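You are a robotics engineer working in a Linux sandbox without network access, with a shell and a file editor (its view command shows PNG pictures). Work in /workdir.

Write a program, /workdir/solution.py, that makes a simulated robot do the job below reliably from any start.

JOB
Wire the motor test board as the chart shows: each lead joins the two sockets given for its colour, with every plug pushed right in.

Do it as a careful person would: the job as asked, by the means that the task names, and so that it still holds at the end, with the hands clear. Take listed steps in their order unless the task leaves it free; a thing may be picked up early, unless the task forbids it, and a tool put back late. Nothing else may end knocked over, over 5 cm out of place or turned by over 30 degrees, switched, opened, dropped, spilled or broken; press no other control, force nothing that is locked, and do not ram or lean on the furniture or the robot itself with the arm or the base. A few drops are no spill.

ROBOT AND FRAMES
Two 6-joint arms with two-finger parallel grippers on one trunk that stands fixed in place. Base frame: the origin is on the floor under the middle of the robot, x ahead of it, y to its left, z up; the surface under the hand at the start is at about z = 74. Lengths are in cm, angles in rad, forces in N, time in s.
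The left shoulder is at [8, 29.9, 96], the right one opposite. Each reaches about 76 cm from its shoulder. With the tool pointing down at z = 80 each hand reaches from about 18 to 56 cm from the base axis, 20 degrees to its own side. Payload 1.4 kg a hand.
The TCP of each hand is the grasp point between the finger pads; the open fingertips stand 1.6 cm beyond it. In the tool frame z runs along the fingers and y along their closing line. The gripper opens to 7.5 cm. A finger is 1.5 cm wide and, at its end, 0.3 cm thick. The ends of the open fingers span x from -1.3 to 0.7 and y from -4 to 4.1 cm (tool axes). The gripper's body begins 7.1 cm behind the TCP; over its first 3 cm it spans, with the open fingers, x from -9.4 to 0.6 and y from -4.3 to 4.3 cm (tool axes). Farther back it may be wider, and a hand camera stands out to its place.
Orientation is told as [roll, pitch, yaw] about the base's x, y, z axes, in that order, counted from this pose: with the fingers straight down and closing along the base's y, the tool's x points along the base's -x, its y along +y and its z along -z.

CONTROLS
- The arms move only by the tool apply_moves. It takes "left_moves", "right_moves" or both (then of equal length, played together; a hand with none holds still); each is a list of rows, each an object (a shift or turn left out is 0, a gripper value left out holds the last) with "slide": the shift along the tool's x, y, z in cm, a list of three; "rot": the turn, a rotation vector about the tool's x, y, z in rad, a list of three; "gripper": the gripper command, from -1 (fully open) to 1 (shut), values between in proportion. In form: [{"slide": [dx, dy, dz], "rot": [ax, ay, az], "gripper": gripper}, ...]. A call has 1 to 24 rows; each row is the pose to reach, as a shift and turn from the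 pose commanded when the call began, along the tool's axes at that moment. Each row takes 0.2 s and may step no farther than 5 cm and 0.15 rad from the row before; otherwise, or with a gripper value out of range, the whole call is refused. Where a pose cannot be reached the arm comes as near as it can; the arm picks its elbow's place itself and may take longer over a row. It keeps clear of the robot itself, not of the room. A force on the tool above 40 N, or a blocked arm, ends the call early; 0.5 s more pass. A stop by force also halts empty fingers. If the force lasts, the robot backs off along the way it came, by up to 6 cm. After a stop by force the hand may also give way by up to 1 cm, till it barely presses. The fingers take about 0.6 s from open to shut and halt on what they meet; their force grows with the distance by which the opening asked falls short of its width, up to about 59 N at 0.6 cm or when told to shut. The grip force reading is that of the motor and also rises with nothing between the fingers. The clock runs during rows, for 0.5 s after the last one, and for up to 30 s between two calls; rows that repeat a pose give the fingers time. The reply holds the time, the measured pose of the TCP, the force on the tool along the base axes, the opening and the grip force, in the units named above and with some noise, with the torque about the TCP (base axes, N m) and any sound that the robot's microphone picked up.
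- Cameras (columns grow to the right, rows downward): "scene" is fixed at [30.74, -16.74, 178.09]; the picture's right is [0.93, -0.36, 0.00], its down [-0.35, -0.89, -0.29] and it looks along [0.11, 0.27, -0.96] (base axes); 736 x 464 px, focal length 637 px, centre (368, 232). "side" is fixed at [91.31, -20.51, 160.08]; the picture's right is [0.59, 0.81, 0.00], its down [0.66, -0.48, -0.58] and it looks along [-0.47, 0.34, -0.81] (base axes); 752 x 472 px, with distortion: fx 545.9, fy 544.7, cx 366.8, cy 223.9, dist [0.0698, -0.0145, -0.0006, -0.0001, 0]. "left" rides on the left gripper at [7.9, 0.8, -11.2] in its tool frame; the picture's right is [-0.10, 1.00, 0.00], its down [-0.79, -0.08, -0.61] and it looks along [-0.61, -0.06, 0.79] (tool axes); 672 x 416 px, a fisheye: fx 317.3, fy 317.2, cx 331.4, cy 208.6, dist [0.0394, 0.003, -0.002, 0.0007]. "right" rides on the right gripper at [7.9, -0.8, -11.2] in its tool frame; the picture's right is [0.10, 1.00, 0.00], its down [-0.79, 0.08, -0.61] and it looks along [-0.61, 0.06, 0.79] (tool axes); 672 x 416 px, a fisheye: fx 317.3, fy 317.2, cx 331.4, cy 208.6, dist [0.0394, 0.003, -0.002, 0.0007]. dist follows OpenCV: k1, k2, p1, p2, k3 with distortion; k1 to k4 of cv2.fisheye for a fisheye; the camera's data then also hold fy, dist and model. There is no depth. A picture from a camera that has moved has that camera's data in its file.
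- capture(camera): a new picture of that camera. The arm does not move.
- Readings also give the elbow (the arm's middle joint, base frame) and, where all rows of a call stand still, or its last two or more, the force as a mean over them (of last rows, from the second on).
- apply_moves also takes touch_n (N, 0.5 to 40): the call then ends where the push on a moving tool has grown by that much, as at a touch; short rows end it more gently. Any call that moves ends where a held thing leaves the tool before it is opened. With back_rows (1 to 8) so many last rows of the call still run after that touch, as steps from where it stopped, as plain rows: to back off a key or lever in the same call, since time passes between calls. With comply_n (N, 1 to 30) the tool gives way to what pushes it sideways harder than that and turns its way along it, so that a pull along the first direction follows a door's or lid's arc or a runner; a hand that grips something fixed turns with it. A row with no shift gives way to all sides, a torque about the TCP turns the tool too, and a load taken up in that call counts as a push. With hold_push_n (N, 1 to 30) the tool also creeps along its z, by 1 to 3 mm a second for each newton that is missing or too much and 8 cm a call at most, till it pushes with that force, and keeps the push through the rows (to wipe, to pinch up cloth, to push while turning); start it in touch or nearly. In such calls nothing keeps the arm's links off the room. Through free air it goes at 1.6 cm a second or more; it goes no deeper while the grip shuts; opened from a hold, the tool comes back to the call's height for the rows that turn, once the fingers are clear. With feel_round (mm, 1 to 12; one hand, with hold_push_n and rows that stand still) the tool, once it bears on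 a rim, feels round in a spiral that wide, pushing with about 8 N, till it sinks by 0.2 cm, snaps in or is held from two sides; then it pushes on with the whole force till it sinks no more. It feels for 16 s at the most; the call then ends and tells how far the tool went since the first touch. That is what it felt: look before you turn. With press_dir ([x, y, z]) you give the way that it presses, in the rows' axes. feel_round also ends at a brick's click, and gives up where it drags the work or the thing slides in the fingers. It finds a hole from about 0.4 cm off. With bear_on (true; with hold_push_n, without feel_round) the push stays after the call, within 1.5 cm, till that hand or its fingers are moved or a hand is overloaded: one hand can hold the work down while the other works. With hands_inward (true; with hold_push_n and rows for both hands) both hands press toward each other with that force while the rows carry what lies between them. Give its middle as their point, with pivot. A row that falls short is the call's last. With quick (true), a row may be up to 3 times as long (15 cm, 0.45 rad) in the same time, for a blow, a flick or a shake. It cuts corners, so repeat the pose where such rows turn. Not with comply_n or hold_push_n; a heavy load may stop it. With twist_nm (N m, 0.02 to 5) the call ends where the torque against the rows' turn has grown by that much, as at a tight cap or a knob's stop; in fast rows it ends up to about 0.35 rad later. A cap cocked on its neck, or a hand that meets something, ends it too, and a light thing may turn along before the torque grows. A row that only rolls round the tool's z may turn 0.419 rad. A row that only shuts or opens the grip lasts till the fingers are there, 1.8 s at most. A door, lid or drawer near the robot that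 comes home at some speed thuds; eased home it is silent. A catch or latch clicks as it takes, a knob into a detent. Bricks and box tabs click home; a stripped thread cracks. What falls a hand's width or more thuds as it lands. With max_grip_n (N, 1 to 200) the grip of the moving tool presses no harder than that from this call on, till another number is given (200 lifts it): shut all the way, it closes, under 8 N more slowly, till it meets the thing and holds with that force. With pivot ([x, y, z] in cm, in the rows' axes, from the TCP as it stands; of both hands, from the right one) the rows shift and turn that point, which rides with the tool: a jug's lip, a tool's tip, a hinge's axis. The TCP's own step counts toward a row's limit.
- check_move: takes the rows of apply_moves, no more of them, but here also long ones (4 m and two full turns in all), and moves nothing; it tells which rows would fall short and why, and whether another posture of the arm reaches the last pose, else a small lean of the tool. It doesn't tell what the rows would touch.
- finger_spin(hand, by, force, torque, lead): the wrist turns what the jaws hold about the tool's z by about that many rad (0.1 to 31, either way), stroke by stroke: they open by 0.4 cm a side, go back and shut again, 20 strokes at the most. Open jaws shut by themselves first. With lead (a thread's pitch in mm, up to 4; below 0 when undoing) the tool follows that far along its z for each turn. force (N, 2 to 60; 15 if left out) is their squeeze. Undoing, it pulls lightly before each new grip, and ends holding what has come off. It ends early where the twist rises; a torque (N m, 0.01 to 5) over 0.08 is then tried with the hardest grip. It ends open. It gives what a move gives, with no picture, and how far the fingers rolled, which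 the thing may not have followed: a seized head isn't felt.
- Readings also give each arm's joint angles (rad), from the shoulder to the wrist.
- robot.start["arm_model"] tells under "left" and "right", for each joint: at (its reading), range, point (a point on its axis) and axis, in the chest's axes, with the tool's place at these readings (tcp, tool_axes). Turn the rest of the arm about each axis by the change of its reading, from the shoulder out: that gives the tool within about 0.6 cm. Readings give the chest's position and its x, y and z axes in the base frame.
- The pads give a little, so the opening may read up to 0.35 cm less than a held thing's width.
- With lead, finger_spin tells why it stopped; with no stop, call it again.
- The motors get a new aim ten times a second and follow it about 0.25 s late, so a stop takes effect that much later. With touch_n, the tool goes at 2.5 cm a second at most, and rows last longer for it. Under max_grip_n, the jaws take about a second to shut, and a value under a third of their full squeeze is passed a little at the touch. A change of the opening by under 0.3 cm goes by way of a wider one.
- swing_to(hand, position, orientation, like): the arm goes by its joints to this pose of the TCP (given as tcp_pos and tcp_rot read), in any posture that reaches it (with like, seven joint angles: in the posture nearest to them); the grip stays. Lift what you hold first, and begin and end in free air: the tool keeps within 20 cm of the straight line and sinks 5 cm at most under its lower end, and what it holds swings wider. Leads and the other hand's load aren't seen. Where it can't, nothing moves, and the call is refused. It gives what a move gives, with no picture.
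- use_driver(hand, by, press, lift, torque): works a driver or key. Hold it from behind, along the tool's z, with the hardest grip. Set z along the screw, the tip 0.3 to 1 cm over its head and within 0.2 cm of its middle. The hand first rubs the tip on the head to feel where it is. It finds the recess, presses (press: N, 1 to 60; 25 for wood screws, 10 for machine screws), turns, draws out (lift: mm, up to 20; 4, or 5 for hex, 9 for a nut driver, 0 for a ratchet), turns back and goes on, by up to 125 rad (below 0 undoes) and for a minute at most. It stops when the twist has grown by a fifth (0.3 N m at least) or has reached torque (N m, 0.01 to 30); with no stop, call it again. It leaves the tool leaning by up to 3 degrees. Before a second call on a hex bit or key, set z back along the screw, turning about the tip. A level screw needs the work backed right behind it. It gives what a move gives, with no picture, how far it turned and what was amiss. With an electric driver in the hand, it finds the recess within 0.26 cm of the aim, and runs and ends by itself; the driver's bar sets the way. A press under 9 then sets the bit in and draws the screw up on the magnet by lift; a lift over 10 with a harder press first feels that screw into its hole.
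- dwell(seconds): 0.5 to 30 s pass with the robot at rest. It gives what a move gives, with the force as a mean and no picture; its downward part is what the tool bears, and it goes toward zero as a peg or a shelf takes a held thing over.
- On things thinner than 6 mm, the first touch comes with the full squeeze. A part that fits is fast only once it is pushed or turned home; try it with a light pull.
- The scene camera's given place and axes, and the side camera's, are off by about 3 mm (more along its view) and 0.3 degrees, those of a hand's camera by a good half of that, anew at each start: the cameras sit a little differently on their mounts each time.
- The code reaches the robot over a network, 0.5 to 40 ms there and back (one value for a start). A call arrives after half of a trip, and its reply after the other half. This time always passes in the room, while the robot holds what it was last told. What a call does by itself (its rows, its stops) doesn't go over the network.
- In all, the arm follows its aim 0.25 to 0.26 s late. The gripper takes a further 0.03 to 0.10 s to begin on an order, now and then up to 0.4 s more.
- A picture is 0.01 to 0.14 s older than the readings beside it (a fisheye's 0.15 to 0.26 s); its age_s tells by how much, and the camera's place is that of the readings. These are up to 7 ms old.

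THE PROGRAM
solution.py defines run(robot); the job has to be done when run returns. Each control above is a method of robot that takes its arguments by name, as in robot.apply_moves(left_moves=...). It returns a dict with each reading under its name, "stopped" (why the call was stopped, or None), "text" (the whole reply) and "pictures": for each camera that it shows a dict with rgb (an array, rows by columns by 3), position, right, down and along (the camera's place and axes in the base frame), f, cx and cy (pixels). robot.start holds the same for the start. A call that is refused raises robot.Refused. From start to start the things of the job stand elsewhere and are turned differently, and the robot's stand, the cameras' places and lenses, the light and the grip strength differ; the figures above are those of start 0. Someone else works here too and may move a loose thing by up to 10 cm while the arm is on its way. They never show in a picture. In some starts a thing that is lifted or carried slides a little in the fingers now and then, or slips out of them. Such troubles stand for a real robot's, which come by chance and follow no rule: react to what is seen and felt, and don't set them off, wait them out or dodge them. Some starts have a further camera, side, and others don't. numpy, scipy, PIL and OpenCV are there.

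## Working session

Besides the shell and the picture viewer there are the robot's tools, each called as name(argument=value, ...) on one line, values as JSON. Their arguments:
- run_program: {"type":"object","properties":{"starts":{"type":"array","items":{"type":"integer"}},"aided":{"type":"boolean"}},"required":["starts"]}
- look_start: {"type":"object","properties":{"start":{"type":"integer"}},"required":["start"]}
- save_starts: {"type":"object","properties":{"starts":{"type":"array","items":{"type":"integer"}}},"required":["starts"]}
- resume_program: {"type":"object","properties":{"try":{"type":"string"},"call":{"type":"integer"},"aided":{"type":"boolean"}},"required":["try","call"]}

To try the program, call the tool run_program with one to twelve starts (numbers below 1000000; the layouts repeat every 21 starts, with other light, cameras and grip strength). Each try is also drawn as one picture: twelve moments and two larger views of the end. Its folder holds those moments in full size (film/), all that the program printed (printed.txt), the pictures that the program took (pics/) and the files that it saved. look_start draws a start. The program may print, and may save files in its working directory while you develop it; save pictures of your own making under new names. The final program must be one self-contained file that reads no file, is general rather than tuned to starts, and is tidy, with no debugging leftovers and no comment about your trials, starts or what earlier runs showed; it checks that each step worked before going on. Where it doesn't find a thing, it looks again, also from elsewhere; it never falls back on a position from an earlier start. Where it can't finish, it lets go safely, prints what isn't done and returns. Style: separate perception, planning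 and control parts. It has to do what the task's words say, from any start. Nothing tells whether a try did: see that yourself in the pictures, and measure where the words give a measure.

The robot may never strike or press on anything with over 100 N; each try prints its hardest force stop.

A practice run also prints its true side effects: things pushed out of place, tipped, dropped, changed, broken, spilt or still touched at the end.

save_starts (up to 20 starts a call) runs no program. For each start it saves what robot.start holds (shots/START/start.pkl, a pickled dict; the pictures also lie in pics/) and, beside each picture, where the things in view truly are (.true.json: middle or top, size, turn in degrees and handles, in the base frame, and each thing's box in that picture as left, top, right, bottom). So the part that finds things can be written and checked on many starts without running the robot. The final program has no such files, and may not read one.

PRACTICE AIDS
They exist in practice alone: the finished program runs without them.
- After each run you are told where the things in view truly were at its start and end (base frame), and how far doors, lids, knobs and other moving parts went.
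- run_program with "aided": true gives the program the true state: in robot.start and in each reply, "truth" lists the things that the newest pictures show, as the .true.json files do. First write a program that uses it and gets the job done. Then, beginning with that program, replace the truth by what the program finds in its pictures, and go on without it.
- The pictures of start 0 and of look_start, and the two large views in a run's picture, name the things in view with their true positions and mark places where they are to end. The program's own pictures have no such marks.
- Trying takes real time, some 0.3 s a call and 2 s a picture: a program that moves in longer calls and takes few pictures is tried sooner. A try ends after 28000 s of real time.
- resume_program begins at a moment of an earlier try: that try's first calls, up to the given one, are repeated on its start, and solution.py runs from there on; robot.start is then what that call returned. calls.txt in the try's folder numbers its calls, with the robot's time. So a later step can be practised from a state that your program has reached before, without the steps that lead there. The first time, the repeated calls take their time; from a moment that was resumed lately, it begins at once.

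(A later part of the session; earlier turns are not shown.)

View /workdir/start0/pics/000_scene.png

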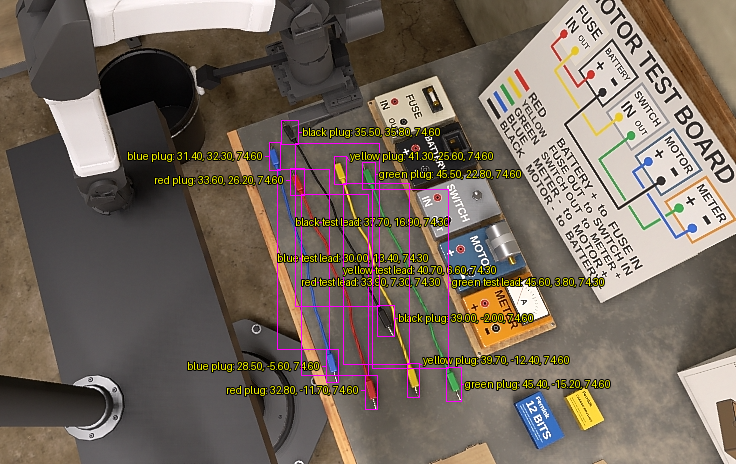

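View /workdir/start0/pics/000_left.png

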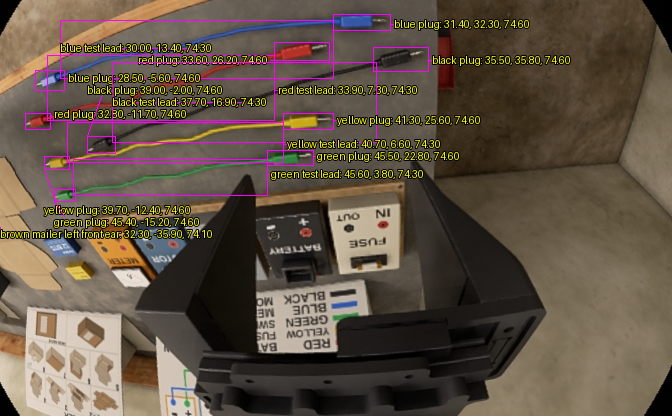

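```bash
cd /workdir; cat tab.py; python3 tab.py | head -150; cat lastpics.py mont.py; cat parts/base.py
```

```text
import json,pickle,glob,numpy as np
names=set()
for s in range(23):
    d=pickle.load(open(f'shots/{s}/start.pkl','rb'))
    th={}
    for f in glob.glob(f'shots/{s}/pics/*.true.json'):
        for t in json.load(open(f))['things']:
            names.add(t['name'])
            if t['name'].endswith('plug'): th[(t['name'],tuple(t['centre']))]=t
    print(s,'L',d['left_tcp_pos'],'R',d['right_tcp_pos'],'chest',d['chest position'],list(d['pictures']))
    print('    ',' '.join(f"{k[0][:3]}{k[1]}" for k in sorted(th)))
print(names)
0 L [35.91, 28.79, 95.65] R [29.65, -40.46, 95.46] chest [0.0, -0.01, 95.98] ['scene', 'right', 'left', 'side']
     bla(35.5, 35.8, 74.6) bla(39.0, -2.0, 74.6) blu(28.5, -5.6, 74.6) blu(31.4, 32.3, 74.6) gre(45.4, -15.2, 74.6) gre(45.5, 22.8, 74.6) red(32.8, -11.7, 74.6) red(33.6, 26.2, 74.6) yel(39.7, -12.4, 74.6) yel(41.3, 25.6, 74.6)
1 L [31.23, 11.83, 99.92] R [31.04, -12.38, 95.68] chest [-0.01, -0.01, 95.99] ['scene', 'right', 'left', 'side']
     bla(31.2, -17.9, 74.6) bla(32.7, 20.1, 74.6) blu(38.0, -25.4, 74.6) blu(39.5, 12.6, 74.6) gre(39.5, -16.9, 74.6) gre(41.4, 21.1, 74.6) red(27.3, -22.4, 74.6) red(27.6, 15.6, 74.6) yel(36.1, -15.9, 74.6) yel(37.5, 22.1, 74.6)
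2 L [34.65, 19.25, 95.6] R [31.68, -10.87, 95.6] chest [-0.0, 0.01, 96.02] ['scene', 'right', 'left', 'side']
     bla(39.8, -15.1, 74.6) bla(39.8, 22.9, 74.6) blu(27.8, 22.1, 74.6) blu(31.5, -15.8, 74.6) gre(45.8, 19.1, 74.6) gre(46.7, -18.9, 74.6) red(37.3, -26.2, 74.6) red(41.2, 11.3, 74.6) yel(42.6, 20.0, 74.6) yel(43.8, -18.0, 74.6)
3 L [31.38, 11.45, 95.64] R [33.49, -20.96, 95.62] chest [0.0, 0.02, 96.01] ['scene', 'right', 'left', 'side']
     bla(37.4, 4.3, 74.6) bla(38.5, -33.2, 74.6) blu(30.8, 5.3, 74.6) blu(42.3, -30.6, 74.6) gre(47.2, 13.3, 74.6) gre(48.5, -24.7, 74.6) red(45.0, 3.2, 74.6) red(47.6, -34.6, 74.6) yel(40.5, -23.1, 74.6) yel(42.2, 14.9, 74.6)
4 L [29.04, 16.45, 101.78] R [26.88, -3.89, 95.66] chest [-0.0, -0.01, 95.98] ['scene', 'right', 'left', 'side']
     bla(34.8, -23.9, 74.6) bla(35.4, 14.1, 74.6) blu(22.9, -21.0, 74.6) blu(23.1, 17.0, 74.6) gre(42.7, -12.7, 74.6) gre(43.2, 25.3, 74.6) red(27.7, 22.3, 74.6) red(30.9, -15.5, 74.6) yel(39.5, -22.4, 74.6) yel(40.1, 15.6, 74.6)
5 L [29.92, 14.92, 102.09] R [30.45, -13.67, 95.61] chest [-0.02, 0.0, 95.99] ['scene', 'right', 'left', 'side']
     bla(37.3, -17.0, 74.6) bla(37.3, 21.0, 74.6) blu(28.5, 10.4, 74.6) blu(35.1, -26.9, 74.6) gre(45.4, -25.2, 74.6) gre(47.6, 12.8, 74.6) red(28.8, 18.2, 74.6) red(30.8, -18.8, 74.6) yel(40.9, -20.6, 74.6) yel(41.8, 17.4, 74.6)
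6 L [26.65, 6.36, 97.76] R [33.82, -20.48, 95.61] chest [0.01, 0.01, 96.0] ['scene', 'right', 'left', 'side']
     bla(27.0, -29.5, 74.6) bla(32.1, 8.0, 74.6) blu(24.1, 3.7, 74.6) blu(35.2, -32.3, 74.6) gre(35.6, 18.7, 74.6) gre(40.5, -19.0, 74.6) red(24.4, -30.4, 74.6) red(28.4, 7.3, 74.6) yel(32.0, 19.3, 74.6) yel(36.3, -18.4, 74.6)
7 L [34.98, 18.35, 95.67] R [26.59, -6.69, 99.1] chest [0.01, 0.0, 96.0] ['scene', 'right', 'left', 'side']
     bla(27.5, 28.8, 74.6) bla(33.6, -8.7, 74.6) blu(24.1, 23.4, 74.6) blu(26.7, -14.6, 74.6) gre(39.5, -12.3, 74.6) gre(41.7, 25.7, 74.6) red(30.4, -23.0, 74.6) red(33.5, 14.4, 74.6) yel(35.6, 18.1, 74.6) yel(35.9, -19.9, 74.6)
8 L [31.51, 23.62, 99.19] R [27.09, -4.04, 95.59] chest [-0.01, -0.01, 96.03] ['scene', 'right', 'left', 'side']
     bla(27.5, 29.8, 74.6) bla(32.2, -7.7, 74.6) blu(18.2, 27.5, 74.6) blu(19.6, -10.5, 74.6) gre(31.0, 29.0, 74.6) gre(35.0, -8.8, 74.6) red(22.8, -13.0, 74.6) red(23.7, 24.9, 74.6) yel(27.8, -17.3, 74.6) yel(33.3, 20.2, 74.6)
9 L [37.95, 22.32, 95.6] R [30.95, -12.72, 95.6] chest [-0.0, -0.01, 96.01] ['scene', 'right', 'left', 'side']
     bla(33.0, 9.5, 74.6) bla(39.2, -27.9, 74.6) blu(29.9, -30.0, 74.6) blu(31.7, 8.0, 74.6) gre(43.0, 19.2, 74.6) gre(43.1, -18.8, 74.6) red(22.9, 17.8, 74.6) red(28.3, -19.8, 74.6) yel(34.1, 25.6, 74.6) yel(35.9, -12.3, 74.6)
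10 L [36.46, 26.05, 95.61] R [29.62, -40.35, 97.86] chest [-0.01, 0.01, 95.99] ['scene', 'right', 'left', 'side']
     bla(45.3, 19.3, 74.6) bla(45.8, -18.7, 74.6) blu(27.8, -6.5, 74.6) blu(30.3, 31.4, 74.6) gre(47.4, 30.0, 74.6) gre(48.1, -8.0, 74.6) red(35.9, 20.6, 74.6) red(36.4, -17.4, 74.6) yel(42.7, 28.0, 74.6) yel(43.5, -10.0, 74.6)
11 L [31.04, 32.82, 99.73] R [27.25, -0.54, 95.65] chest [-0.0, -0.0, 96.01] ['scene', 'right', 'left', 'side']
     bla(24.7, 33.2, 74.6) bla(28.5, -4.6, 74.6) blu(19.3, 22.6, 74.6) blu(19.5, -15.4, 74.6) gre(37.3, -5.1, 74.6) gre(38.0, 32.9, 74.6) red(21.5, 19.5, 74.6) red(34.6, -15.6, 74.6) yel(30.6, -14.1, 74.6) yel(30.7, 23.6, 74.6)
12 L [31.47, 28.3, 98.94] R [27.28, -1.19, 95.62] chest [0.01, -0.0, 95.99] ['scene', 'right', 'left', 'side']
     bla(27.8, 27.2, 74.6) bla(29.2, -10.8, 74.6) blu(21.9, 22.8, 74.6) blu(22.6, -15.1, 74.6) gre(35.9, -11.4, 74.6) gre(36.4, 26.6, 74.6) red(18.9, 30.7, 74.6) red(23.7, -6.9, 74.6) yel(32.4, -10.8, 74.6) yel(33.1, 27.2, 74.6)
13 L [25.83, 8.86, 102.11] R [33.18, -21.38, 97.78] chest [-0.0, 0.0, 95.98] ['scene', 'right', 'left', 'side']
     bla(27.5, 15.4, 74.6) bla(27.6, -22.3, 74.7) blu(22.7, -30.4, 74.6) blu(31.4, 6.5, 74.6) gre(37.1, 15.3, 74.6) gre(37.9, -22.7, 74.6) red(22.9, 3.1, 74.6) red(31.7, -33.8, 74.6) yel(32.9, -18.1, 74.6) yel(33.6, 19.9, 74.6)
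14 L [32.0, 9.81, 95.61] R [35.38, -17.58, 95.63] chest [0.01, 0.01, 96.0] ['scene', 'right', 'left', 'side']
     bla(36.5, 16.6, 74.6) bla(36.9, -21.4, 74.6) blu(27.7, 9.9, 74.6) blu(31.8, -27.9, 74.6) gre(44.4, -19.1, 74.6) gre(44.8, 18.9, 74.6) red(33.2, 3.1, 74.6) red(37.0, -34.7, 74.6) yel(39.6, 19.1, 74.6) yel(41.3, -18.9, 74.6)
15 L [28.88, 41.9, 100.09] R [32.45, -22.54, 95.59] chest [-0.02, -0.0, 96.0] ['scene', 'right', 'left', 'side']
     bla(38.0, 1.2, 74.6) bla(38.7, -36.8, 74.6) blu(30.2, 5.1, 74.6) blu(30.9, -32.8, 74.6) gre(46.1, -25.3, 74.6) gre(47.8, 12.6, 74.6) red(33.5, -22.3, 74.6) red(35.6, 15.7, 74.6) yel(43.6, 2.7, 74.6) yel(48.7, -34.7, 74.6)
16 L [29.66, 25.97, 95.61] R [27.31, -2.0, 95.61] chest [0.0, 0.01, 96.01] ['scene', 'right', 'left', 'side']
     bla(33.7, -7.5, 74.6) bla(34.0, 30.5, 74.6) blu(26.1, 19.1, 74.6) blu(34.1, -18.0, 74.6) gre(42.2, 33.4, 74.6) gre(42.8, -4.6, 74.6) red(29.7, -5.6, 74.6) red(30.9, 31.8, 74.6) yel(38.2, -7.8, 74.6) yel(38.2, 30.2, 74.6)
17 L [30.8, 12.84, 98.11] R [30.69, -13.2, 99.32] chest [-0.0, 0.0, 96.0] ['scene', 'right', 'left', 'side']
     bla(35.4, -25.3, 74.6) bla(38.2, 12.6, 74.6) blu(28.8, -14.7, 74.6) blu(30.4, 23.3, 74.6) gre(46.1, -20.6, 74.6) gre(46.4, 17.4, 74.6) red(34.9, -17.2, 74.6) red(34.9, 20.8, 74.6) yel(42.4, 14.7, 74.6) yel(43.1, -23.3, 74.6)
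18 L [31.65, 23.51, 95.64] R [26.09, -7.89, 99.88] chest [0.01, 0.02, 96.0] ['scene', 'right', 'left', 'side']
     bla(34.2, 15.0, 74.6) bla(37.5, -22.7, 74.6) blu(27.2, 18.5, 74.6) blu(29.6, -19.5, 74.6) gre(40.7, 25.2, 74.6) gre(41.3, -12.8, 74.6) red(23.4, -11.2, 74.6) red(27.3, 26.6, 74.6) yel(35.4, -14.4, 74.6) yel(36.9, 23.4, 74.6)
19 L [30.75, 13.02, 95.66] R [29.91, -14.84, 98.78] chest [0.01, -0.01, 96.0] ['scene', 'right', 'left', 'side']
     bla(31.0, 25.1, 74.6) bla(32.0, -12.9, 74.6) blu(24.0, 24.0, 74.6) blu(24.6, -14.0, 74.6) gre(40.8, 16.9, 74.6) gre(42.4, -21.0, 74.6) red(27.2, 24.3, 74.6) red(28.8, -13.7, 74.6) yel(34.4, 25.3, 74.6) yel(35.8, -12.6, 74.6)
20 L [26.28, 29.56, 95.59] R [27.33, 0.36, 95.65] chest [0.02, -0.01, 96.01] ['scene', 'right', 'left', 'side']
     bla(29.4, -11.3, 74.6) bla(30.0, 26.7, 74.6) blu(19.9, -20.0, 74.6) blu(23.0, 17.6, 74.6) gre(37.4, 18.8, 74.6) gre(40.2, -19.1, 74.6) red(23.6, -11.8, 74.6) red(25.6, 25.7, 74.6) yel(31.2, -19.1, 74.6) yel(32.7, 18.9, 74.6)
21 L [31.52, 23.86, 100.76] R [27.26, -1.85, 95.65] chest [-0.01, -0.01, 95.98] ['scene', 'right', 'left', 'side']
     bla(35.4, 35.8, 74.6) bla(39.0, -2.0, 74.6) blu(28.5, -5.6, 74.6) blu(31.4, 32.3, 74.6) gre(45.4, -15.2, 74.6) gre(45.5, 22.8, 74.6) red(32.8, -11.7, 74.6) red(33.6, 26.3, 74.6) yel(39.7, -12.4, 74.6) yel(41.2, 25.6, 74.6)
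22 L [31.28, 11.97, 95.63] R [31.04, -12.31, 95.68] chest [0.01, 0.02, 96.02] ['scene', 'right', 'left', 'side']
     bla(31.2, -17.9, 74.6) bla(32.7, 20.1, 74.6) blu(38.0, -25.4, 74.6) blu(39.5, 12.6, 74.6) gre(39.5, -16.9, 74.6) gre(41.4, 21.1, 74.6) red(27.3, -22.4, 74.6) red(27.6, 15.6, 74.6) yel(36.1, -15.9, 74.6) yel(37.5, 22.1, 74.6)
{'green plug', 'brown mailer left front ear', 'black test lead', 'yellow test lead', 'brown mailer left inner wall', 'yellow plug', 'toggle switch', 'blue test lead', 'red plug', 'green test lead', 'black plug', 'blue plug', 'red test lead'}
import sys,glob,os
from mont import mont
d=sorted(glob.glob('runs/*'),key=os.path.getmtime)[-1] if sys.argv[1]=='-' else glob.glob(f'runs/{sys.argv[1]}*')[0]
f=[x for x in sorted(glob.glob(d+'/pics/*.png')) if not os.path.basename(x).startswith('000')]
print(d,[os.path.basename(x) for x in f])
sel=eval('f['+sys.argv[2]+']') if ':' in sys.argv[2] else [f[int(i)] for i in sys.argv[2].split(',')]
mont(sel,int(sys.argv[3]),float(sys.argv[4]),labels=[os.path.basename(a) for a in sel])
import sys,cv2,numpy as np
def mont(ims,cols=2,scale=1.0,out='v/a.png',labels=None):
    ims=[cv2.imread(i) if isinstance(i,str) else i for i in ims]
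    ims=[cv2.resize(i,None,fx=scale,fy=scale,interpolation=cv2.INTER_CUBIC if scale>1 else cv2.INTER_AREA) for i in ims]
    if labels:
        for i,l in zip(ims,labels): cv2.putText(i,str(l),(4,16),0,0.5,(0,0,0),3); cv2.putText(i,str(l),(4,16),0,0.5,(0,255,255),1)
    h=max(i.shape[0] for i in ims); w=max(i.shape[1] for i in ims)
    ims=[cv2.copyMakeBorder(i,0,h-i.shape[0],0,w-i.shape[1],0) for i in ims]
    while len(ims)%cols: ims.append(np.zeros_like(ims[0]))
    cv2.imwrite(out,np.vstack([np.hstack(ims[i:i+cols]) for i in range(0,len(ims),cols)]))
if __name__=='__main__':
    import os
    mont(sys.argv[3:],int(sys.argv[1]),float(sys.argv[2]),labels=[os.path.basename(a) for a in sys.argv[3:]])
import time, pickle, os
import numpy as np, cv2
from scipy.spatial.transform import Rotation as Rot
from scipy.optimize import least_squares
np.set_printoptions(precision=3, suppress=True, linewidth=200)
R0 = np.diag([-1.0, 1.0, -1.0])
def rpy_to_R(r): return Rot.from_euler('xyz', r).as_matrix() @ R0
def R_to_rpy(R): return Rot.from_matrix(R @ R0).as_euler('xyz')
def rv(v): return Rot.from_rotvec(v).as_matrix()
def lg(R): return Rot.from_matrix(R).as_rotvec()
def unit(v): v=np.asarray(v,float); return v/np.linalg.norm(v)
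class Cam:
    def __init__(s, p):
        s.p=np.array(p['position'],float)
        R=np.array([p['right'],p['down'],p['along']],float).T
        u,_,vt=np.linalg.svd(R); s.R=u@vt
        s.f=np.array([p['f'],p.get('fy',p['f'])]); s.c=np.array([p['cx'],p['cy']])
        s.model=p.get('model','pinhole'); s.d=np.array(p.get('dist',[0]*5),float)
        s.rgb=p.get('rgb')
    def proj(s,P):
        Q=(np.asarray(P,float)-s.p)@s.R
        if s.model=='fisheye':
            r=np.hypot(Q[...,0],Q[...,1])+1e-12; t=np.arctan2(r,Q[...,2]); t2=t*t
            td=t*(1+t2*(s.d[0]+t2*(s.d[1]+t2*(s.d[2]+t2*s.d[3]))))
            return Q[...,:2]*(td/r)[...,None]*s.f+s.c
        x=Q[...,0]/Q[...,2]; y=Q[...,1]/Q[...,2]; r2=x*x+y*y
        k=1+r2*(s.d[0]+r2*(s.d[1]+r2*s.d[4]))
        return np.stack([x*k+2*s.d[2]*x*y+s.d[3]*(r2+2*x*x),y*k+s.d[2]*(r2+2*y*y)+2*s.d[3]*x*y],-1)*s.f+s.c
    def ray(s,uv):
        m=(np.asarray(uv,float)-s.c)/s.f
        if s.model=='fisheye':
            td=np.linalg.norm(m,axis=-1)+1e-12; t=td.copy()
            for _ in range(8):
                t2=t*t; t=td/(1+t2*(s.d[0]+t2*(s.d[1]+t2*(s.d[2]+t2*s.d[3]))))
            d=np.concatenate([m*(np.sin(t)/td)[...,None],np.cos(t)[...,None]],-1)
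        else:
            x,y=m[...,0].copy(),m[...,1].copy()
            for _ in range(8):
                r2=x*x+y*y; k=1+r2*(s.d[0]+r2*(s.d[1]+r2*s.d[4]))
                x,y=(m[...,0]-2*s.d[2]*x*y-s.d[3]*(r2+2*x*x))/k,(m[...,1]-s.d[2]*(r2+2*y*y)-2*s.d[3]*x*y)/k
            d=np.stack([x,y,np.ones_like(x)],-1); d/=np.linalg.norm(d,axis=-1,keepdims=True)
        return d@s.R.T
    def onz(s,uv,z):
        d=s.ray(uv); return s.p+d*((z-s.p[2])/d[...,2])[...,None]
class Kin:
    J=[0,1,3,4,5,6]
    def __init__(s,m,chest=(0,0,96)):
        s.at=np.array(m['at']); s.rng=np.array(m['range']); s.pt=np.array(m['point'])+chest
        s.ax=np.array(m['axis']); s.tcp=np.array(m['tcp'])+chest; s.R=np.array(m['tool_axes']).T
        u,_,vt=np.linalg.svd(s.R); s.R=u@vt
    def fk(s,q,full=False):
        R=np.eye(3); t=np.zeros(3); pts=[]; axs=[]
        for j in s.J:
            a=unit(s.ax[j]); pts.append(R@s.pt[j]+t); axs.append(R@a)
            Rj=rv(a*(q[j]-s.at[j])); t=t+R@(s.pt[j]-Rj@s.pt[j]); R=R@Rj
        if full: return R@s.tcp+t,R@s.R,np.array(pts),np.array(axs)
        return R@s.tcp+t,R@s.R
    def ik(s,p,R,q0=None,margin=0.0):
        q=np.array(s.at if q0 is None else q0,float)
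        for _ in range(60):
            pp,RR,pts,axs=s.fk(q,True)
            e=np.r_[p-pp,20*lg(R@RR.T)]
            if np.linalg.norm(e)<1e-3: break
            Jm=np.vstack([np.cross(axs,pp-pts).T,20*axs.T])
            dq=np.linalg.solve(Jm.T@Jm+0.5*np.eye(6),Jm.T@e); dq*=min(1,0.4/np.abs(dq).max())
            q[s.J]=np.clip(q[s.J]+dq,s.rng[s.J,0]+margin,s.rng[s.J,1]-margin)
        return q,np.linalg.norm(e)
def toolR(z,x):
    z=unit(z); x=unit(np.asarray(x,float)-z*np.dot(x,z)); return np.array([x,np.cross(z,x),z]).T
```

View /workdir/tmpl.png

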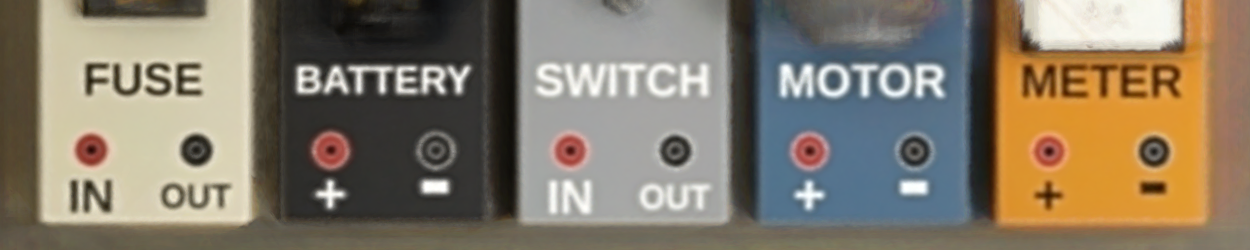

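```bash
cd /workdir; python3 lastpics.py 012 : 3 0.9; ls runs/012_start0 runs/012_start0/film; ls runs/011_start0/pics runs/009_start0/pics runs/006_start0/pics | grep png | tr '\n' ' '
```

```text
runs/012_start0 ['055_left.png', '056_right.png', '058_left.png', '062_right.png', '063_scene.png', '064_side.png']
runs/012_start0:
calls.txt
film
film.png
log.pkl
pics
printed.txt
solution.py

runs/012_start0/film:
00_29s.png
01_35s.png
02_35s.png
03_40s.png
04_45s.png
05_45s.png
06_51s.png
07_51s.png
08_58s.png
09_59s.png
10_59s.png
11_59s.png
000_left.png 000_right.png 000_scene.png 000_side.png 004_left.png 006_left.png 008_left.png 009_side.png 012_left.png 014_left.png 017_left.png 019_left.png 020_side.png 021_scene.png 021_left.png 024_right.png 030_right.png 031_left.png 046_right.png 047_left.png 057_right.png 058_left.png 
```

View /workdir/v/a.png

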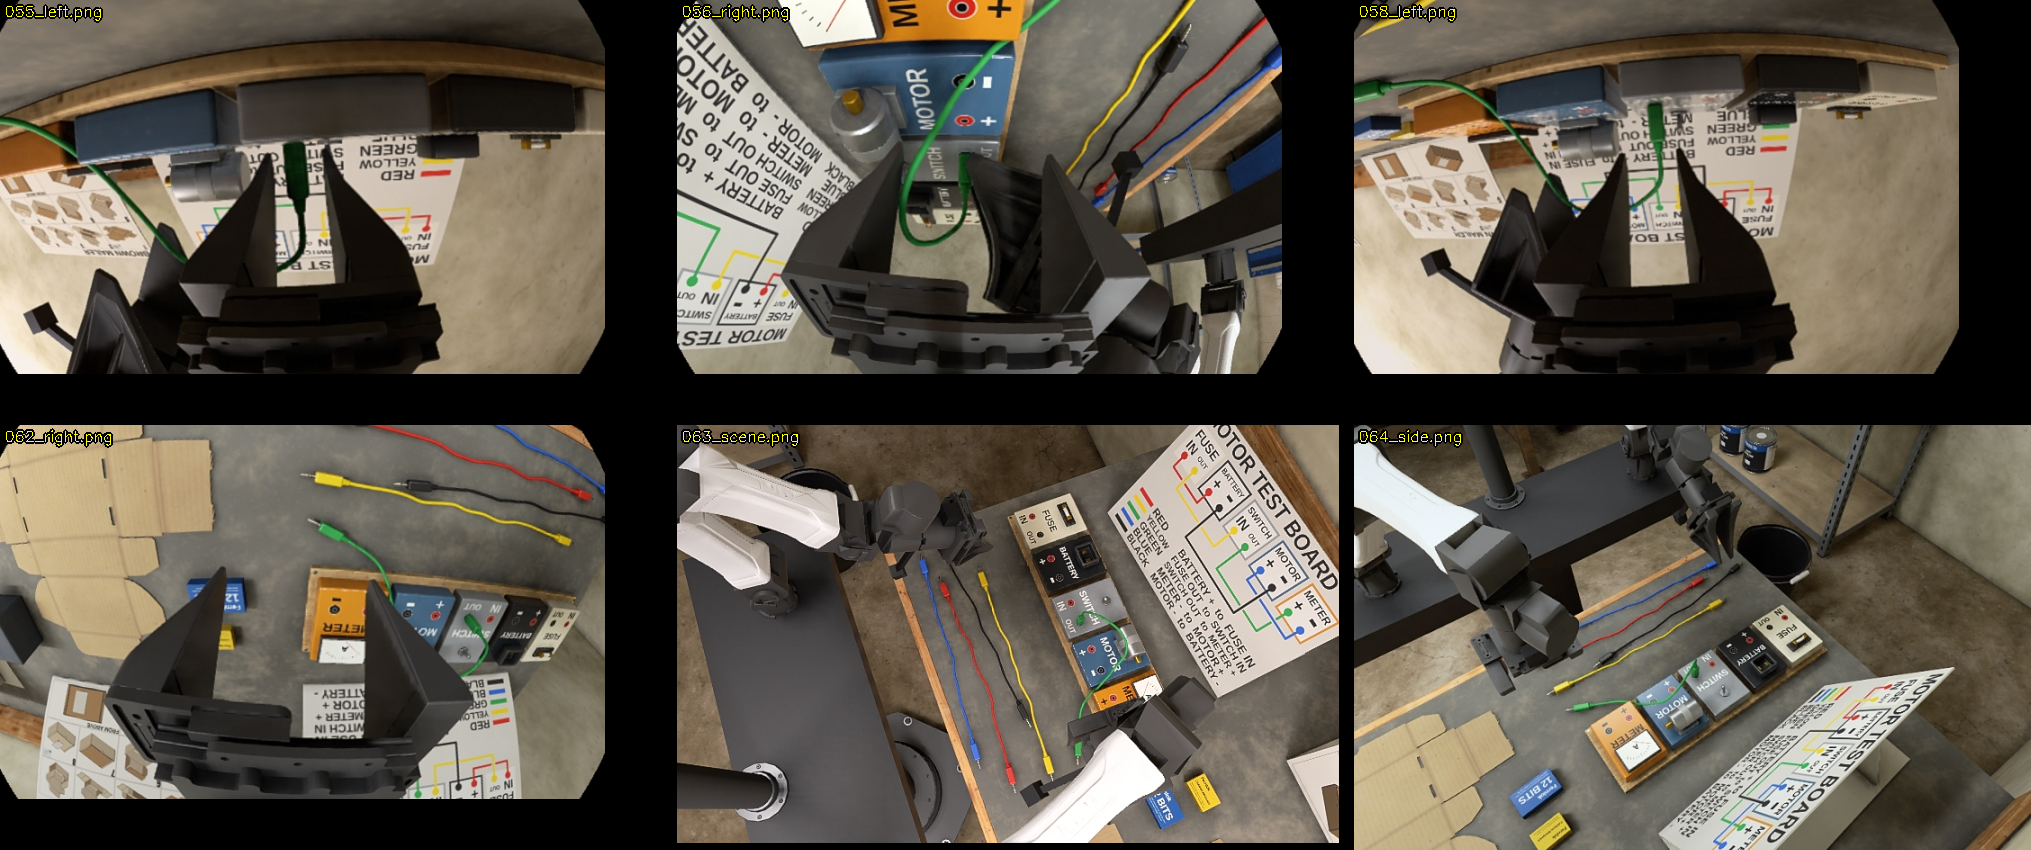

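```bash
cd /workdir; python3 mont.py 4 0.74 $(for s in 1 3 6 8 11 13 15 17 22 25 28 30 33 35 37 39; do ls shots/$s/pics/000_right.png; done); cat shots/1/pics/000_right.true.json | head -c 2500
```

```text
{"time_s": 0.0, "things": [{"name": "blue test lead", "centre": [38.8, -6.4, 74.3], "corners": [[38.1, -22.9, 74.6], [38.1, -22.9, 74.6], [39.4, 10.1, 74.6], [39.4, 10.1, 74.6]], "top_z": 74.6, "box": [229, 128, 493, 179]}, {"name": "blue plug", "centre": [39.5, 12.6, 74.6], "size": [1.2, 1.2, 5.4], "yaw": -90.0, "tilt": 90, "foot_top_z": [74.0, 75.2], "box": [492, 172, 523, 187]}, {"name": "blue plug", "centre": [38.0, -25.4, 74.6], "size": [1.2, 1.2, 5.4], "yaw": -150.0, "tilt": 90, "foot_top_z": [74.0, 75.2], "box": [185, 119, 231, 137]}, {"name": "red test lead", "centre": [27.6, -3.4, 74.3], "corners": [[27.6, 13.1, 74.6], [27.3, -19.9, 74.6], [27.3, -19.9, 74.6], [27.6, 13.1, 74.6]], "top_z": 74.6, "box": [258, 32, 549, 100]}, {"name": "red plug", "centre": [27.6, 15.6, 74.6], "size": [1.2, 1.2, 5.4], "yaw": -2.0, "tilt": 90, "foot_top_z": [74.0, 75.2], "box": [545, 93, 578, 113]}, {"name": "red plug", "centre": [27.3, -22.4, 74.6], "size": [1.2, 1.2, 5.4], "yaw": -163.0, "tilt": 90, "foot_top_z": [74.0, 75.2], "box": [207, 23, 264, 44]}, {"name": "black test lead", "centre": [32.1, 1.1, 74.3], "corners": [[31.3, -15.4, 74.6], [31.3, -15.4, 74.6], [32.6, 17.6, 74.6], [32.6, 17.6, 74.6]], "top_z": 74.6, "box": [302, 76, 558, 143]}, {"name": "black plug", "centre": [32.7, 20.1, 74.6], "size": [1.2, 1.2, 5.4], "yaw": -64.0, "tilt": 90, "foot_top_z": [74.0, 75.2], "box": [555, 139, 583, 155]}, {"name": "black plug", "centre": [31.2, -17.9, 74.6], "size": [1.2, 1.2, 5.4], "yaw": -94.0, "tilt": 90, "foot_top_z": [74.0, 75.2], "box": [251, 65, 305, 84]}, {"name": "yellow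 test lead", "centre": [36.9, 3.1, 74.3], "corners": [[36.2, -13.4, 74.6], [36.2, -13.4, 74.6], [37.4, 19.6, 74.6], [37.4, 19.6, 74.6]], "top_z": 74.6, "box": [316, 121, 552, 177]}, {"name": "yellow plug", "centre": [37.5, 22.1, 74.6], "size": [1.2, 1.2, 5.4], "yaw": 14.0, "tilt": 90, "foot_top_z": [74.0, 75.2], "box": [549, 171, 576, 185]}, {"name": "yellow plug", "centre": [36.1, -15.9, 74.6], "size": [1.2, 1.2, 5.4], "yaw": 169.0, "tilt": 90, "foot_top_z": [74.0, 75.2], "box": [267, 111, 316, 129]}, {"name": "green test lead", "centre": [40.6, 2.1, 74.3], "corners": [[39.6, -14.4, 74.6], [39.6, -14.4, 74.6], [41.3, 18.6, 74.6], [41.3, 18.6, 74.6]], "top_z": 74.6, "box": [305, 148, 535, 199]}, {"name": "green plug", "centre": [41.4, 21.1, 74.6], "size": [1.2, 1.2, 5.4], "yaw": -65.0, "tilt": 90, "foot_top_z": [74.0, 75.2], "box": [534, 192, 559, 206]}, {"name": "green plug", "centre": [39.
```

View /workdir/v/a.png

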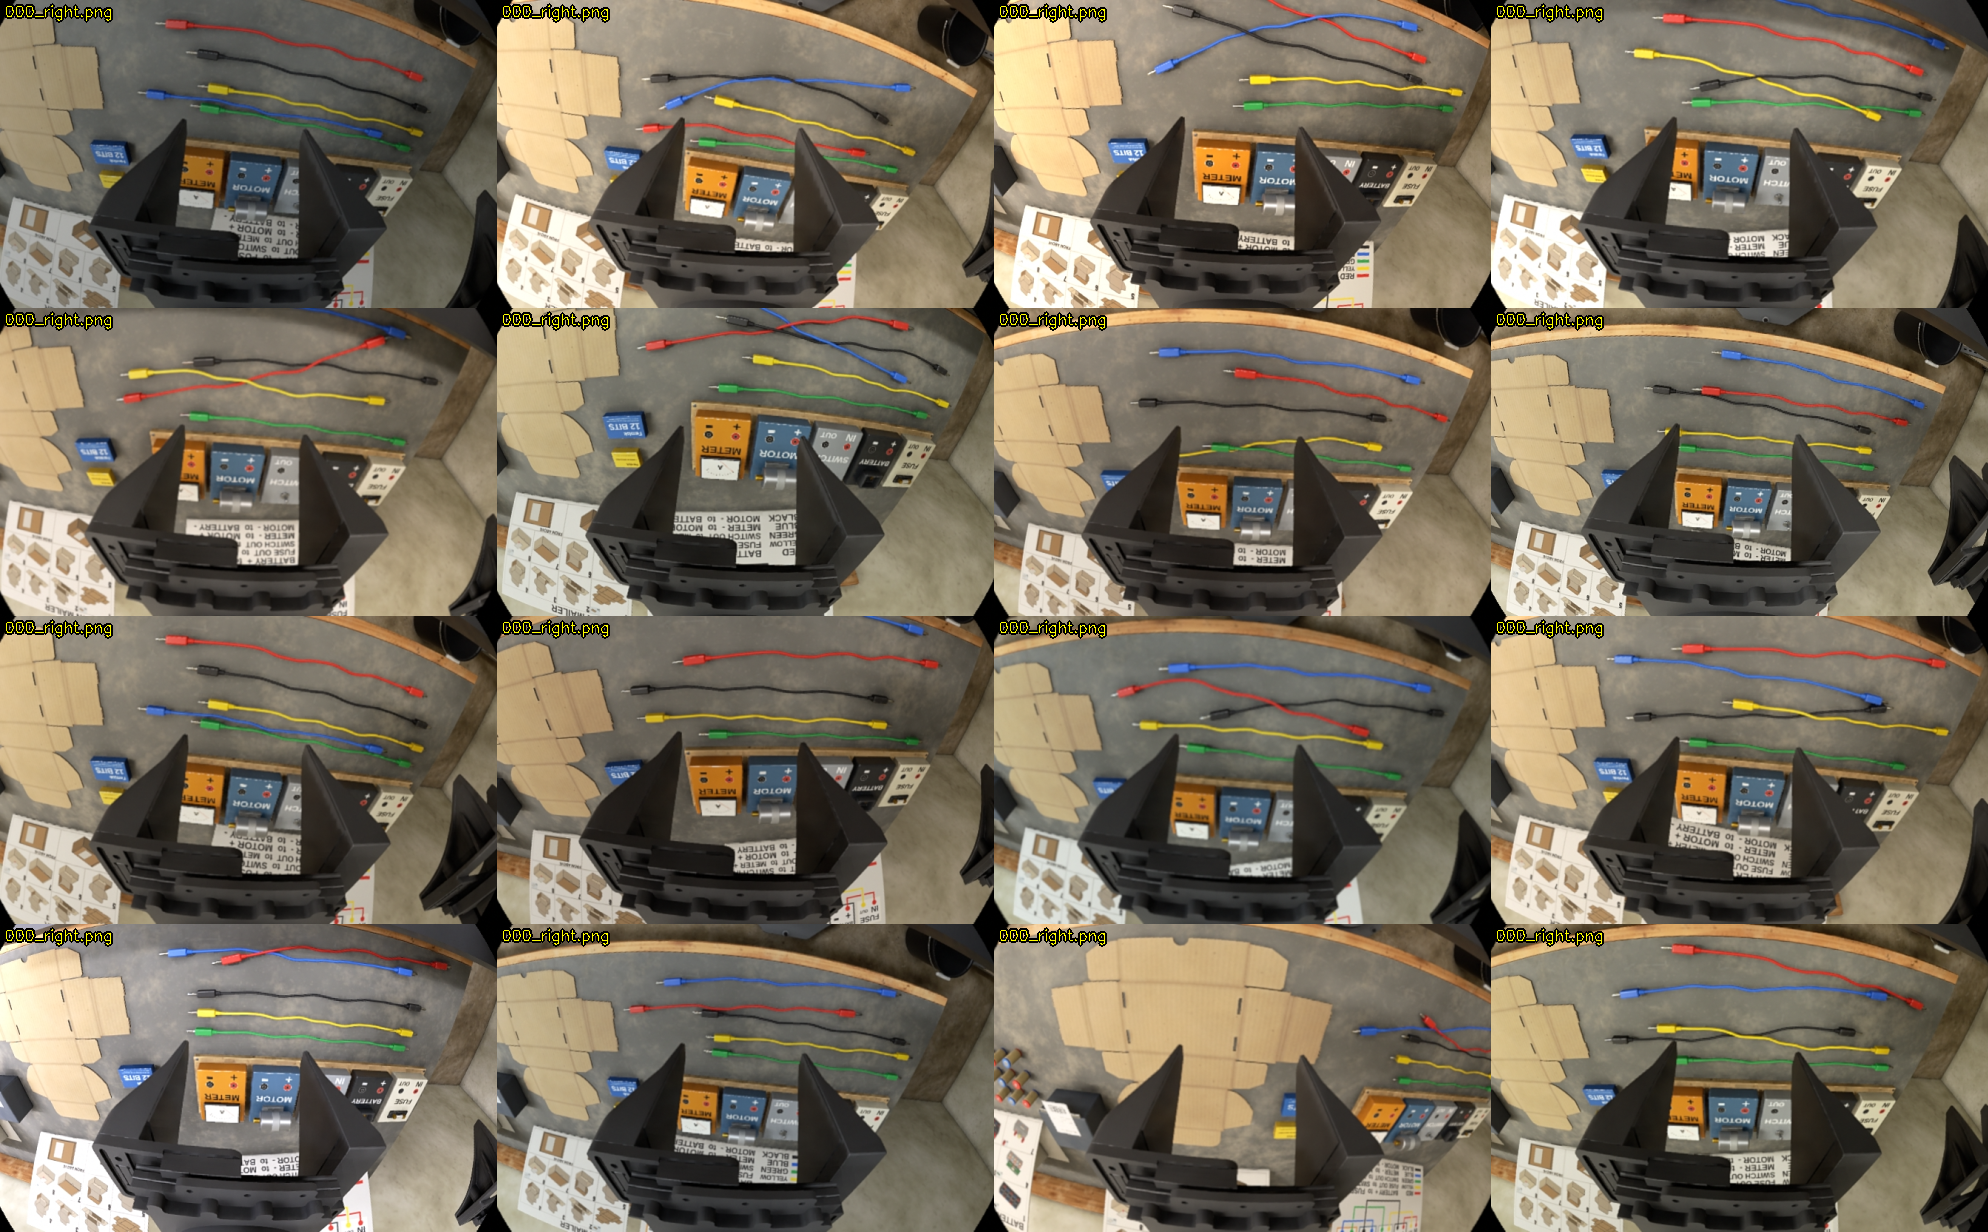

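```bash
cd /workdir; cat > /tmp/meas.py <<'E'
import cv2,numpy as np
im=cv2.imread('tmpl.png').astype(np.float32); g=im.mean(2)
print(im.shape)
for k in range(5):
    c=int((25-(2-k)*9.6)/.04)
    base=np.median(im[105:128,c-80:c+80].reshape(-1,3),0); print(k,'rgb',base[::-1])
    for name,(r0,r1,c0,c1) in dict(name=(56,104,c-96,c+96),L=(174,216,c-96,c-8),R=(174,216,c+8,c+96)).items():
        w=g[r0:r1,c0:c1]-base.mean(); w=w*(1 if k in(1,2,3) else -1); m=w>0.5*np.percentile(w,98)
        ys,xs=np.nonzero(m); cols=m.any(0); e=np.flatnonzero(np.diff(np.r_[0,cols,0]))
        print('  ',name,'x %.2f..%.2f'%(6-(r0+ys.max()+.5)*.04,6-(r0+ys.min()-.5)*.04),'y',np.round((c0+e-.5-c)*.04,2))
    row=g[110:125].mean(0); d=np.abs(np.gradient(row)); print('  edges',(np.argmax(d[c-115:c-95])-115)*.04,(np.argmax(d[c+95:c+115])+95)*.04, 'front',6-(np.argmax(np.abs(np.gradient(g[:,c-8:c+8].mean(1)))[210:235])+210)*.04)
    for s in(-1,1):
        cc=c+s*52.5; Y,X=np.mgrid[:im.shape[0],:im.shape[1]]; r=np.hypot(X-cc,Y-150)*.04
        print('  ring',[tuple(int(v) for v in im[(abs(r-q)<.03)].mean(0)[::-1]) for q in (0.05,.15,.25,.35,.45,.55,.65,.75,.85)])
E
python3 /tmp/meas.py; python3 -c "
import cv2
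im=cv2.imread('/workdir/tmpl.png'); cv2.imwrite('/workdir/v/a.png',cv2.resize(im[:, 20:760],None,fx=2.5,fy=2.5,interpolation=cv2.INTER_CUBIC))"
```

```text
(250, 1250, 3)
0 rgb [209. 203. 172.]
   name x 2.18..3.50 y [-2.38 -1.46 -1.26 -0.18  0.02  1.02  1.26  2.26]
   L x -2.46..-1.18 y [-2.98 -2.7  -2.46 -1.38]
   R x -2.34..-1.34 y [0.62 1.62 1.7  3.38]
  edges -4.16 4.32 front -2.880000000000001
  ring [(60, 18, 13), (93, 38, 31), (131, 62, 54), (146, 67, 56), (142, 62, 49), (155, 85, 68), (191, 140, 120), (220, 187, 164), (223, 203, 177)]
  ring [(40, 38, 31), (57, 56, 50), (76, 75, 69), (59, 57, 50), (46, 43, 34), (72, 68, 55), (148, 142, 125), (206, 199, 178), (220, 214, 190)]
1 rgb [51. 49. 47.]
   name x 2.26..3.38 y [-3.54 -2.58 -2.46  0.3   0.42  1.26  1.42  2.42  2.46  3.38]
   L x -2.34..-1.18 y [-2.78 -1.62]
   R x -1.74..-1.18 y [1.42 2.54]
  edges -4.16 4.2 front -2.92
  ring [(81, 26, 20), (112, 46, 41), (151, 72, 66), (167, 78, 70), (168, 78, 69), (172, 93, 85), (165, 105, 98), (126, 87, 81), (81, 58, 53)]
  ring [(52, 50, 45), (73, 71, 67), (89, 87, 83), (75, 73, 69), (58, 56, 53), (78, 76, 72), (110, 108, 104), (102, 100, 96), (71, 69, 67)]
2 rgb [165. 165. 163.]
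   name x 2.18..3.46 y [-3.54 -2.5  -2.42 -0.78 -0.66 -0.38 -0.22  0.78  0.86  2.02  2.22  3.3 ]
   L x -2.54..-1.22 y [-3.06 -2.74 -2.5  -1.38]
   R x -2.38..-1.34 y [0.58 3.38]
  edges -4.32 4.2 front -3.0
  ring [(95, 35, 30), (121, 54, 48), (156, 77, 70), (171, 83, 76), (170, 85, 77), (181, 107, 99), (195, 142, 136), (196, 164, 160), (184, 167, 164)]
  ring [(61, 59, 56), (78, 76, 73), (86, 84, 79), (74, 72, 68), (62, 60, 56), (85, 84, 80), (138, 137, 133), (171, 171, 167), (175, 175, 172)]
3 rgb [ 85. 112. 136.]
   name x 2.14..3.46 y [-3.38 -2.1  -1.9  -0.66 -0.5   0.5   0.54  1.82  2.02  3.14]
   L x -2.34..-1.22 y [-2.82 -1.66]
   R x -1.74..-1.22 y [1.42 2.46]
  edges -4.24 4.2 front -3.0
  ring [(104, 44, 39), (128, 61, 55), (155, 77, 72), (171, 84, 79), (174, 93, 90), (176, 108, 108), (167, 123, 129), (148, 129, 140), (118, 120, 138)]
  ring [(69, 68, 66), (81, 79, 75), (79, 77, 74), (70, 70, 69), (67, 70, 71), (79, 86, 91), (102, 113, 122), (113, 129, 142), (105, 126, 143)]
4 rgb [224. 149.  47.]
   name x 2.14..3.46 y [-3.3  -1.98 -1.74 -0.74 -0.58  0.5   0.62  1.62  1.86  2.98]
   L x -2.34..-1.26 y [-2.82 -1.74]
   R x -1.74..-1.26 y [1.42 2.38]
  edges -4.32 4.0 front -3.040000000000001
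  ring [(111, 53, 46), (133, 67, 59), (153, 76, 65), (172, 84, 67), (188, 98, 71), (202, 112, 74), (214, 130, 78), (225, 146, 78), (226, 151, 71)]
  ring [(80, 76, 72), (86, 82, 77), (82, 75, 67), (82, 71, 58), (98, 80, 58), (125, 98, 65), (162, 124, 75), (199, 150, 84), (218, 160, 79)]
```

```bash
cd /workdir; cat runs/011_start0/solution.py; cut -c1-220 runs/011_start0/printed.txt | head -60; python3 -c "
import pickle,numpy as np
d=pickle.load(open('shots/0/start.pkl','rb')); print(d.keys()); print({k:v for k,v in d['pictures']['left'].items() if k!='rgb'})
for k,v in d['arm_model']['left'].items(): print(k,v)
L=pickle.load(open('runs/011_start0/log.pkl','rb'))
print(L[-4][2]['text']); print([ (n,list(r.keys())) for n,k,r in L[-4:-2]])
print([r.get('heard') for n,k,r in L]); print([list(r['pictures']) for n,k,r in L])
"
```

```text
import sys; sys.path.insert(0,'/workdir')
from devbot import *
def run(robot):
    b=Bot(robot,np.array([54.5,11.5,0,ZT]))
    tr=lambda:[t for t in b.last['truth'] if t['name']=='green plug'][0]
    try:
        tip=np.array([2.654,0,2.803]); k=b.kin['left']
        am=pickle.load(open('/workdir/shots/0/start.pkl','rb'))
        L=(pickle.load(open('/workdir/runs/006_start0/log.pkl','rb'))[:15]+pickle.load(open('/workdir/runs/009_start0/log.pkl','rb')))[:27]
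        p0,R0_=b.raw('left'); cur=track(L,'left',am)
        for Fz in [2,3,4,5,6,7,8,9,10,11,12,13,14,15,16,17,18]:
            p,R=b.raw('left'); t=p+R@tip
            new=forcecmd(k,b.last['left_joint angles'],t-R0_@tip-0.1*UP,R0_,tip,np.array([0,0,-Fz]))
            r=cmdmove(b,'left',cur,new); cur=new
            p,R=b.raw('left')
            print('   ',Fz,p+R@tip-p0-R0_@tip,np.degrees(lg(R@R0_.T)),tr()['centre'],tr()['tilt'],'F',r['left_mean force'])
        b.cap('right'); b.cap('left')
    finally: b.save()
1 apply_moves dt 2.0 t 33.6  
    2 [ 0.029  0.098 -0.05 ] [0.118 0.008 0.024] [54.6, 9.5, 80.6] 0 F [-2.8, 0.63, 4.21]
2 apply_moves dt 1.8 t 34.9  
    3 [ 0.024  0.145 -0.145] [0.221 0.245 0.048] [54.6, 9.4, 80.5] 0 F [-4.94, 0.99, 7.73]
3 apply_moves dt 2.5 t 36.2  
    4 [-0.008  0.141 -0.193] [0.169 0.127 0.008] [54.6, 9.4, 80.5] 0 F [-3.76, 0.07, 8.67]
4 apply_moves dt 1.9 t 37.6  
    5 [-0.184  0.083 -0.417] [ 0.244  0.361 -0.132] [54.5, 9.4, 80.3] 0 F [2.58, -1.25, 3.18]
5 apply_moves dt 2.0 t 38.9  
    6 [-0.273 -0.045 -0.708] [-0.217  0.501 -0.064] [54.5, 9.4, 80.0] 1 F [3.8, -1.11, 3.48]
6 apply_moves dt 2.2 t 40.2  
    7 [-0.325 -0.18  -0.976] [-0.268  0.382 -0.162] [54.5, 9.4, 79.8] 1 F [3.45, -0.04, 4.32]
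7 apply_moves dt 2.6 t 41.5  
    8 [-0.428 -0.124 -1.204] [-0.199  0.272 -0.065] [54.5, 9.4, 79.6] 1 F [3.63, -0.59, 5.91]
8 apply_moves dt 2.3 t 42.8  
    9 [-0.411  0.003 -1.403] [-0.101  0.165 -0.032] [54.5, 9.4, 79.5] 1 F [2.2, -0.9, 9.09]
9 apply_moves dt 1.8 t 44.1  
    10 [-0.48  -0.058 -1.54 ] [-0.089 -0.006 -0.147] [54.5, 9.4, 79.5] 1 F [1.36, -0.38, 10.89]
10 apply_moves dt 1.8 t 45.5  ['heard: snap']
    11 [-0.518 -0.061 -1.782] [-0.097  0.108 -0.262] [54.5, 9.4, 79.3] 1 F [4.15, -1.12, 8.54]
11 apply_moves dt 2.4 t 46.8  
    12 [-0.541 -0.086 -1.953] [-0.042  0.169 -0.164] [54.5, 9.4, 79.1] 1 F [1.24, 0.09, 12.29]
12 apply_moves dt 1.8 t 48.1  
    13 [-0.624  0.037 -2.131] [-0.004  0.057 -0.172] [54.5, 9.4, 79.1] 1 F [1.63, -0.55, 14.14]
13 apply_moves dt 1.8 t 49.4  
    14 [-0.707  0.206 -2.285] [ 0.341  0.252 -0.329] [54.5, 9.4, 79.1] 1 F [-0.55, 0.24, 17.51]
14 apply_moves dt 1.9 t 50.7  
    15 [-0.76   0.173 -2.343] [ 0.318  0.135 -0.435] [54.4, 9.4, 79.1] 2 F [-0.24, 0.08, 19.02]
15 apply_moves dt 2.4 t 52.0  
    16 [-0.753  0.223 -2.381] [ 0.473  0.03  -0.418] [54.4, 9.4, 79.1] 2 F [-2.43, 0.71, 21.17]
16 apply_moves dt 1.9 t 53.4  
    17 [-0.798  0.312 -2.516] [ 0.727  0.273 -0.265] [54.4, 9.4, 79.1] 2 F [-3.09, 1.19, 22.74]
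17 apply_moves dt 2.3 t 54.7  
    18 [-0.823  0.237 -2.466] [ 0.342 -0.264 -0.262] [54.4, 9.4, 79.1] 2 F [0.92, 0.04, 20.79]
18 capture dt 1.3 t None  
19 capture dt 0.9 t None  
dict_keys(['stopped', 'text', 'time', 'left_tcp_pos', 'left_tcp_rot', 'left_force', 'left_wrist_torque', 'left_opening', 'left_gripper_force', 'left_joint angles', 'left_elbow', 'right_tcp_pos', 'right_tcp_rot', 'right_force', 'right_wrist_torque', 'right_opening', 'right_gripper_force', 'right_joint angles', 'right_elbow', 'chest position', 'chest axes', 'pictures', 'arm_model'])
{'position': array([ 27.99,  29.6 , 106.89]), 'right': array([ 0.0987,  0.9951, -0.003 ]), 'down': array([ 0.7864, -0.0761,  0.613 ]), 'along': array([ 0.6098, -0.063 , -0.7901]), 'f': 317.3, 'cx': 331.4, 'cy': 208.6, 'fy': 317.2, 'dist': array([ 0.0394,  0.003 , -0.002 ,  0.0007]), 'model': 'fisheye', 'age_s': 0.182}
at [0.03473, 0.27402, 0.0, 1.60605, 1.26048, 1.56783, 0.03334]
range [[-2.58309, 3.01942], [-1.53589, 2.05949], [0.0, 0.0], [0.03491, 3.05433], [-1.53589, 1.53589], [0.03491, 3.10669], [-2.05949, 2.05949]]
point [[6.0, 30.0, -4.09], [8.0, 29.93, 0.0], [8.0, 29.93, 0.0], [15.14, 29.68, 25.41], [40.29, 28.8, 23.67], [44.24, 28.67, 16.27], [40.3, 28.8, 12.74]]
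axis [[0.0, 0.0, -1.0], [0.0348, 0.9994, 0.0], [0.0, 0.0, 0.0], [0.0348, 0.9994, 0.0], [0.0348, 0.9994, 0.0], [0.9994, -0.0348, 0.001], [-0.0008, 0.0029, 1.0]]
slides [False, False, False, False, False, False, False]
tcp [35.91, 28.76, -0.36]
tool_axes [[-1.0, 0.0014, -0.0009], [0.0014, 1.0, -0.0029], [0.0008, -0.0029, -1.0]]
time: 53.4
left_tcp_pos: [52.9, 9.69, 78.47]
left_tcp_rot: [-0.04, -1.024, 0.047]
left_force: [-2.7, 1.6, 22.2]
left_mean force: [-3.09, 1.19, 22.74]
left_wrist_torque: [-0.01, -0.13, -0.04]
left_opening: 1.07
left_gripper_force: 58.8
left_joint angles: [0.525, 0.733, 0.0, 2.028, -0.579, 2.014, 0.316]
left_elbow: [22.83, 19.94, 115.74]
right_tcp_pos: [54.15, -0.24, 84.92]
right_tcp_rot: [0.004, -0.541, 1.531]
right_force: [-1.1, -0.8, 1.0]
right_mean force: [-0.78, -0.09, 0.08]
right_wrist_torque: [-0.01, 0.02, 0.0]
right_opening: 7.48
right_gripper_force: 0.1
right_joint angles: [0.48, 1.276, 0.0, 0.342, 1.236, 1.107, -0.983]
right_elbow: [30.19, -17.79, 103.77]
left joints allow a turn about the tool's z of: [2.443, -1.745]
chest position: [-0.04, -0.01, 95.98]
chest axes: [[1.0, 0.0, 0.0005], [0.0, 1.0, 0.0001], [-0.0005, -0.0001, 1.0]]
[('apply_moves', ['stopped', 'text', 'time', 'left_tcp_pos', 'left_tcp_rot', 'left_force', 'left_mean force', 'left_wrist_torque', 'left_opening', 'left_gripper_force', 'left_joint angles', 'left_elbow', 'right_tcp_pos', 'right_tcp_rot', 'right_force', 'right_mean force', 'right_wrist_torque', 'right_opening', 'right_gripper_force', 'right_joint angles', 'right_elbow', "left joints allow a turn about the tool's z of", 'chest position', 'chest axes', 'truth', 'pictures']), ('apply_moves', ['stopped', 'text', 'time', 'left_tcp_pos', 'left_tcp_rot', 'left_force', 'left_mean force', 'left_wrist_torque', 'left_opening',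 'left_gripper_force', 'left_joint angles', 'left_elbow', 'right_tcp_pos', 'right_tcp_rot', 'right_force', 'right_mean force', 'right_wrist_torque', 'right_opening', 'right_gripper_force', 'right_joint angles', 'right_elbow', "left joints allow a turn about the tool's z of", 'chest position', 'chest axes', 'truth', 'pictures'])]
[None, None, None, None, None, None, None, None, None, 'snap', None, None, None, None, None, None, None, None, None]
[[], [], [], [], [], [], [], [], [], [], [], [], [], [], [], [], [], ['right'], ['left']]
```

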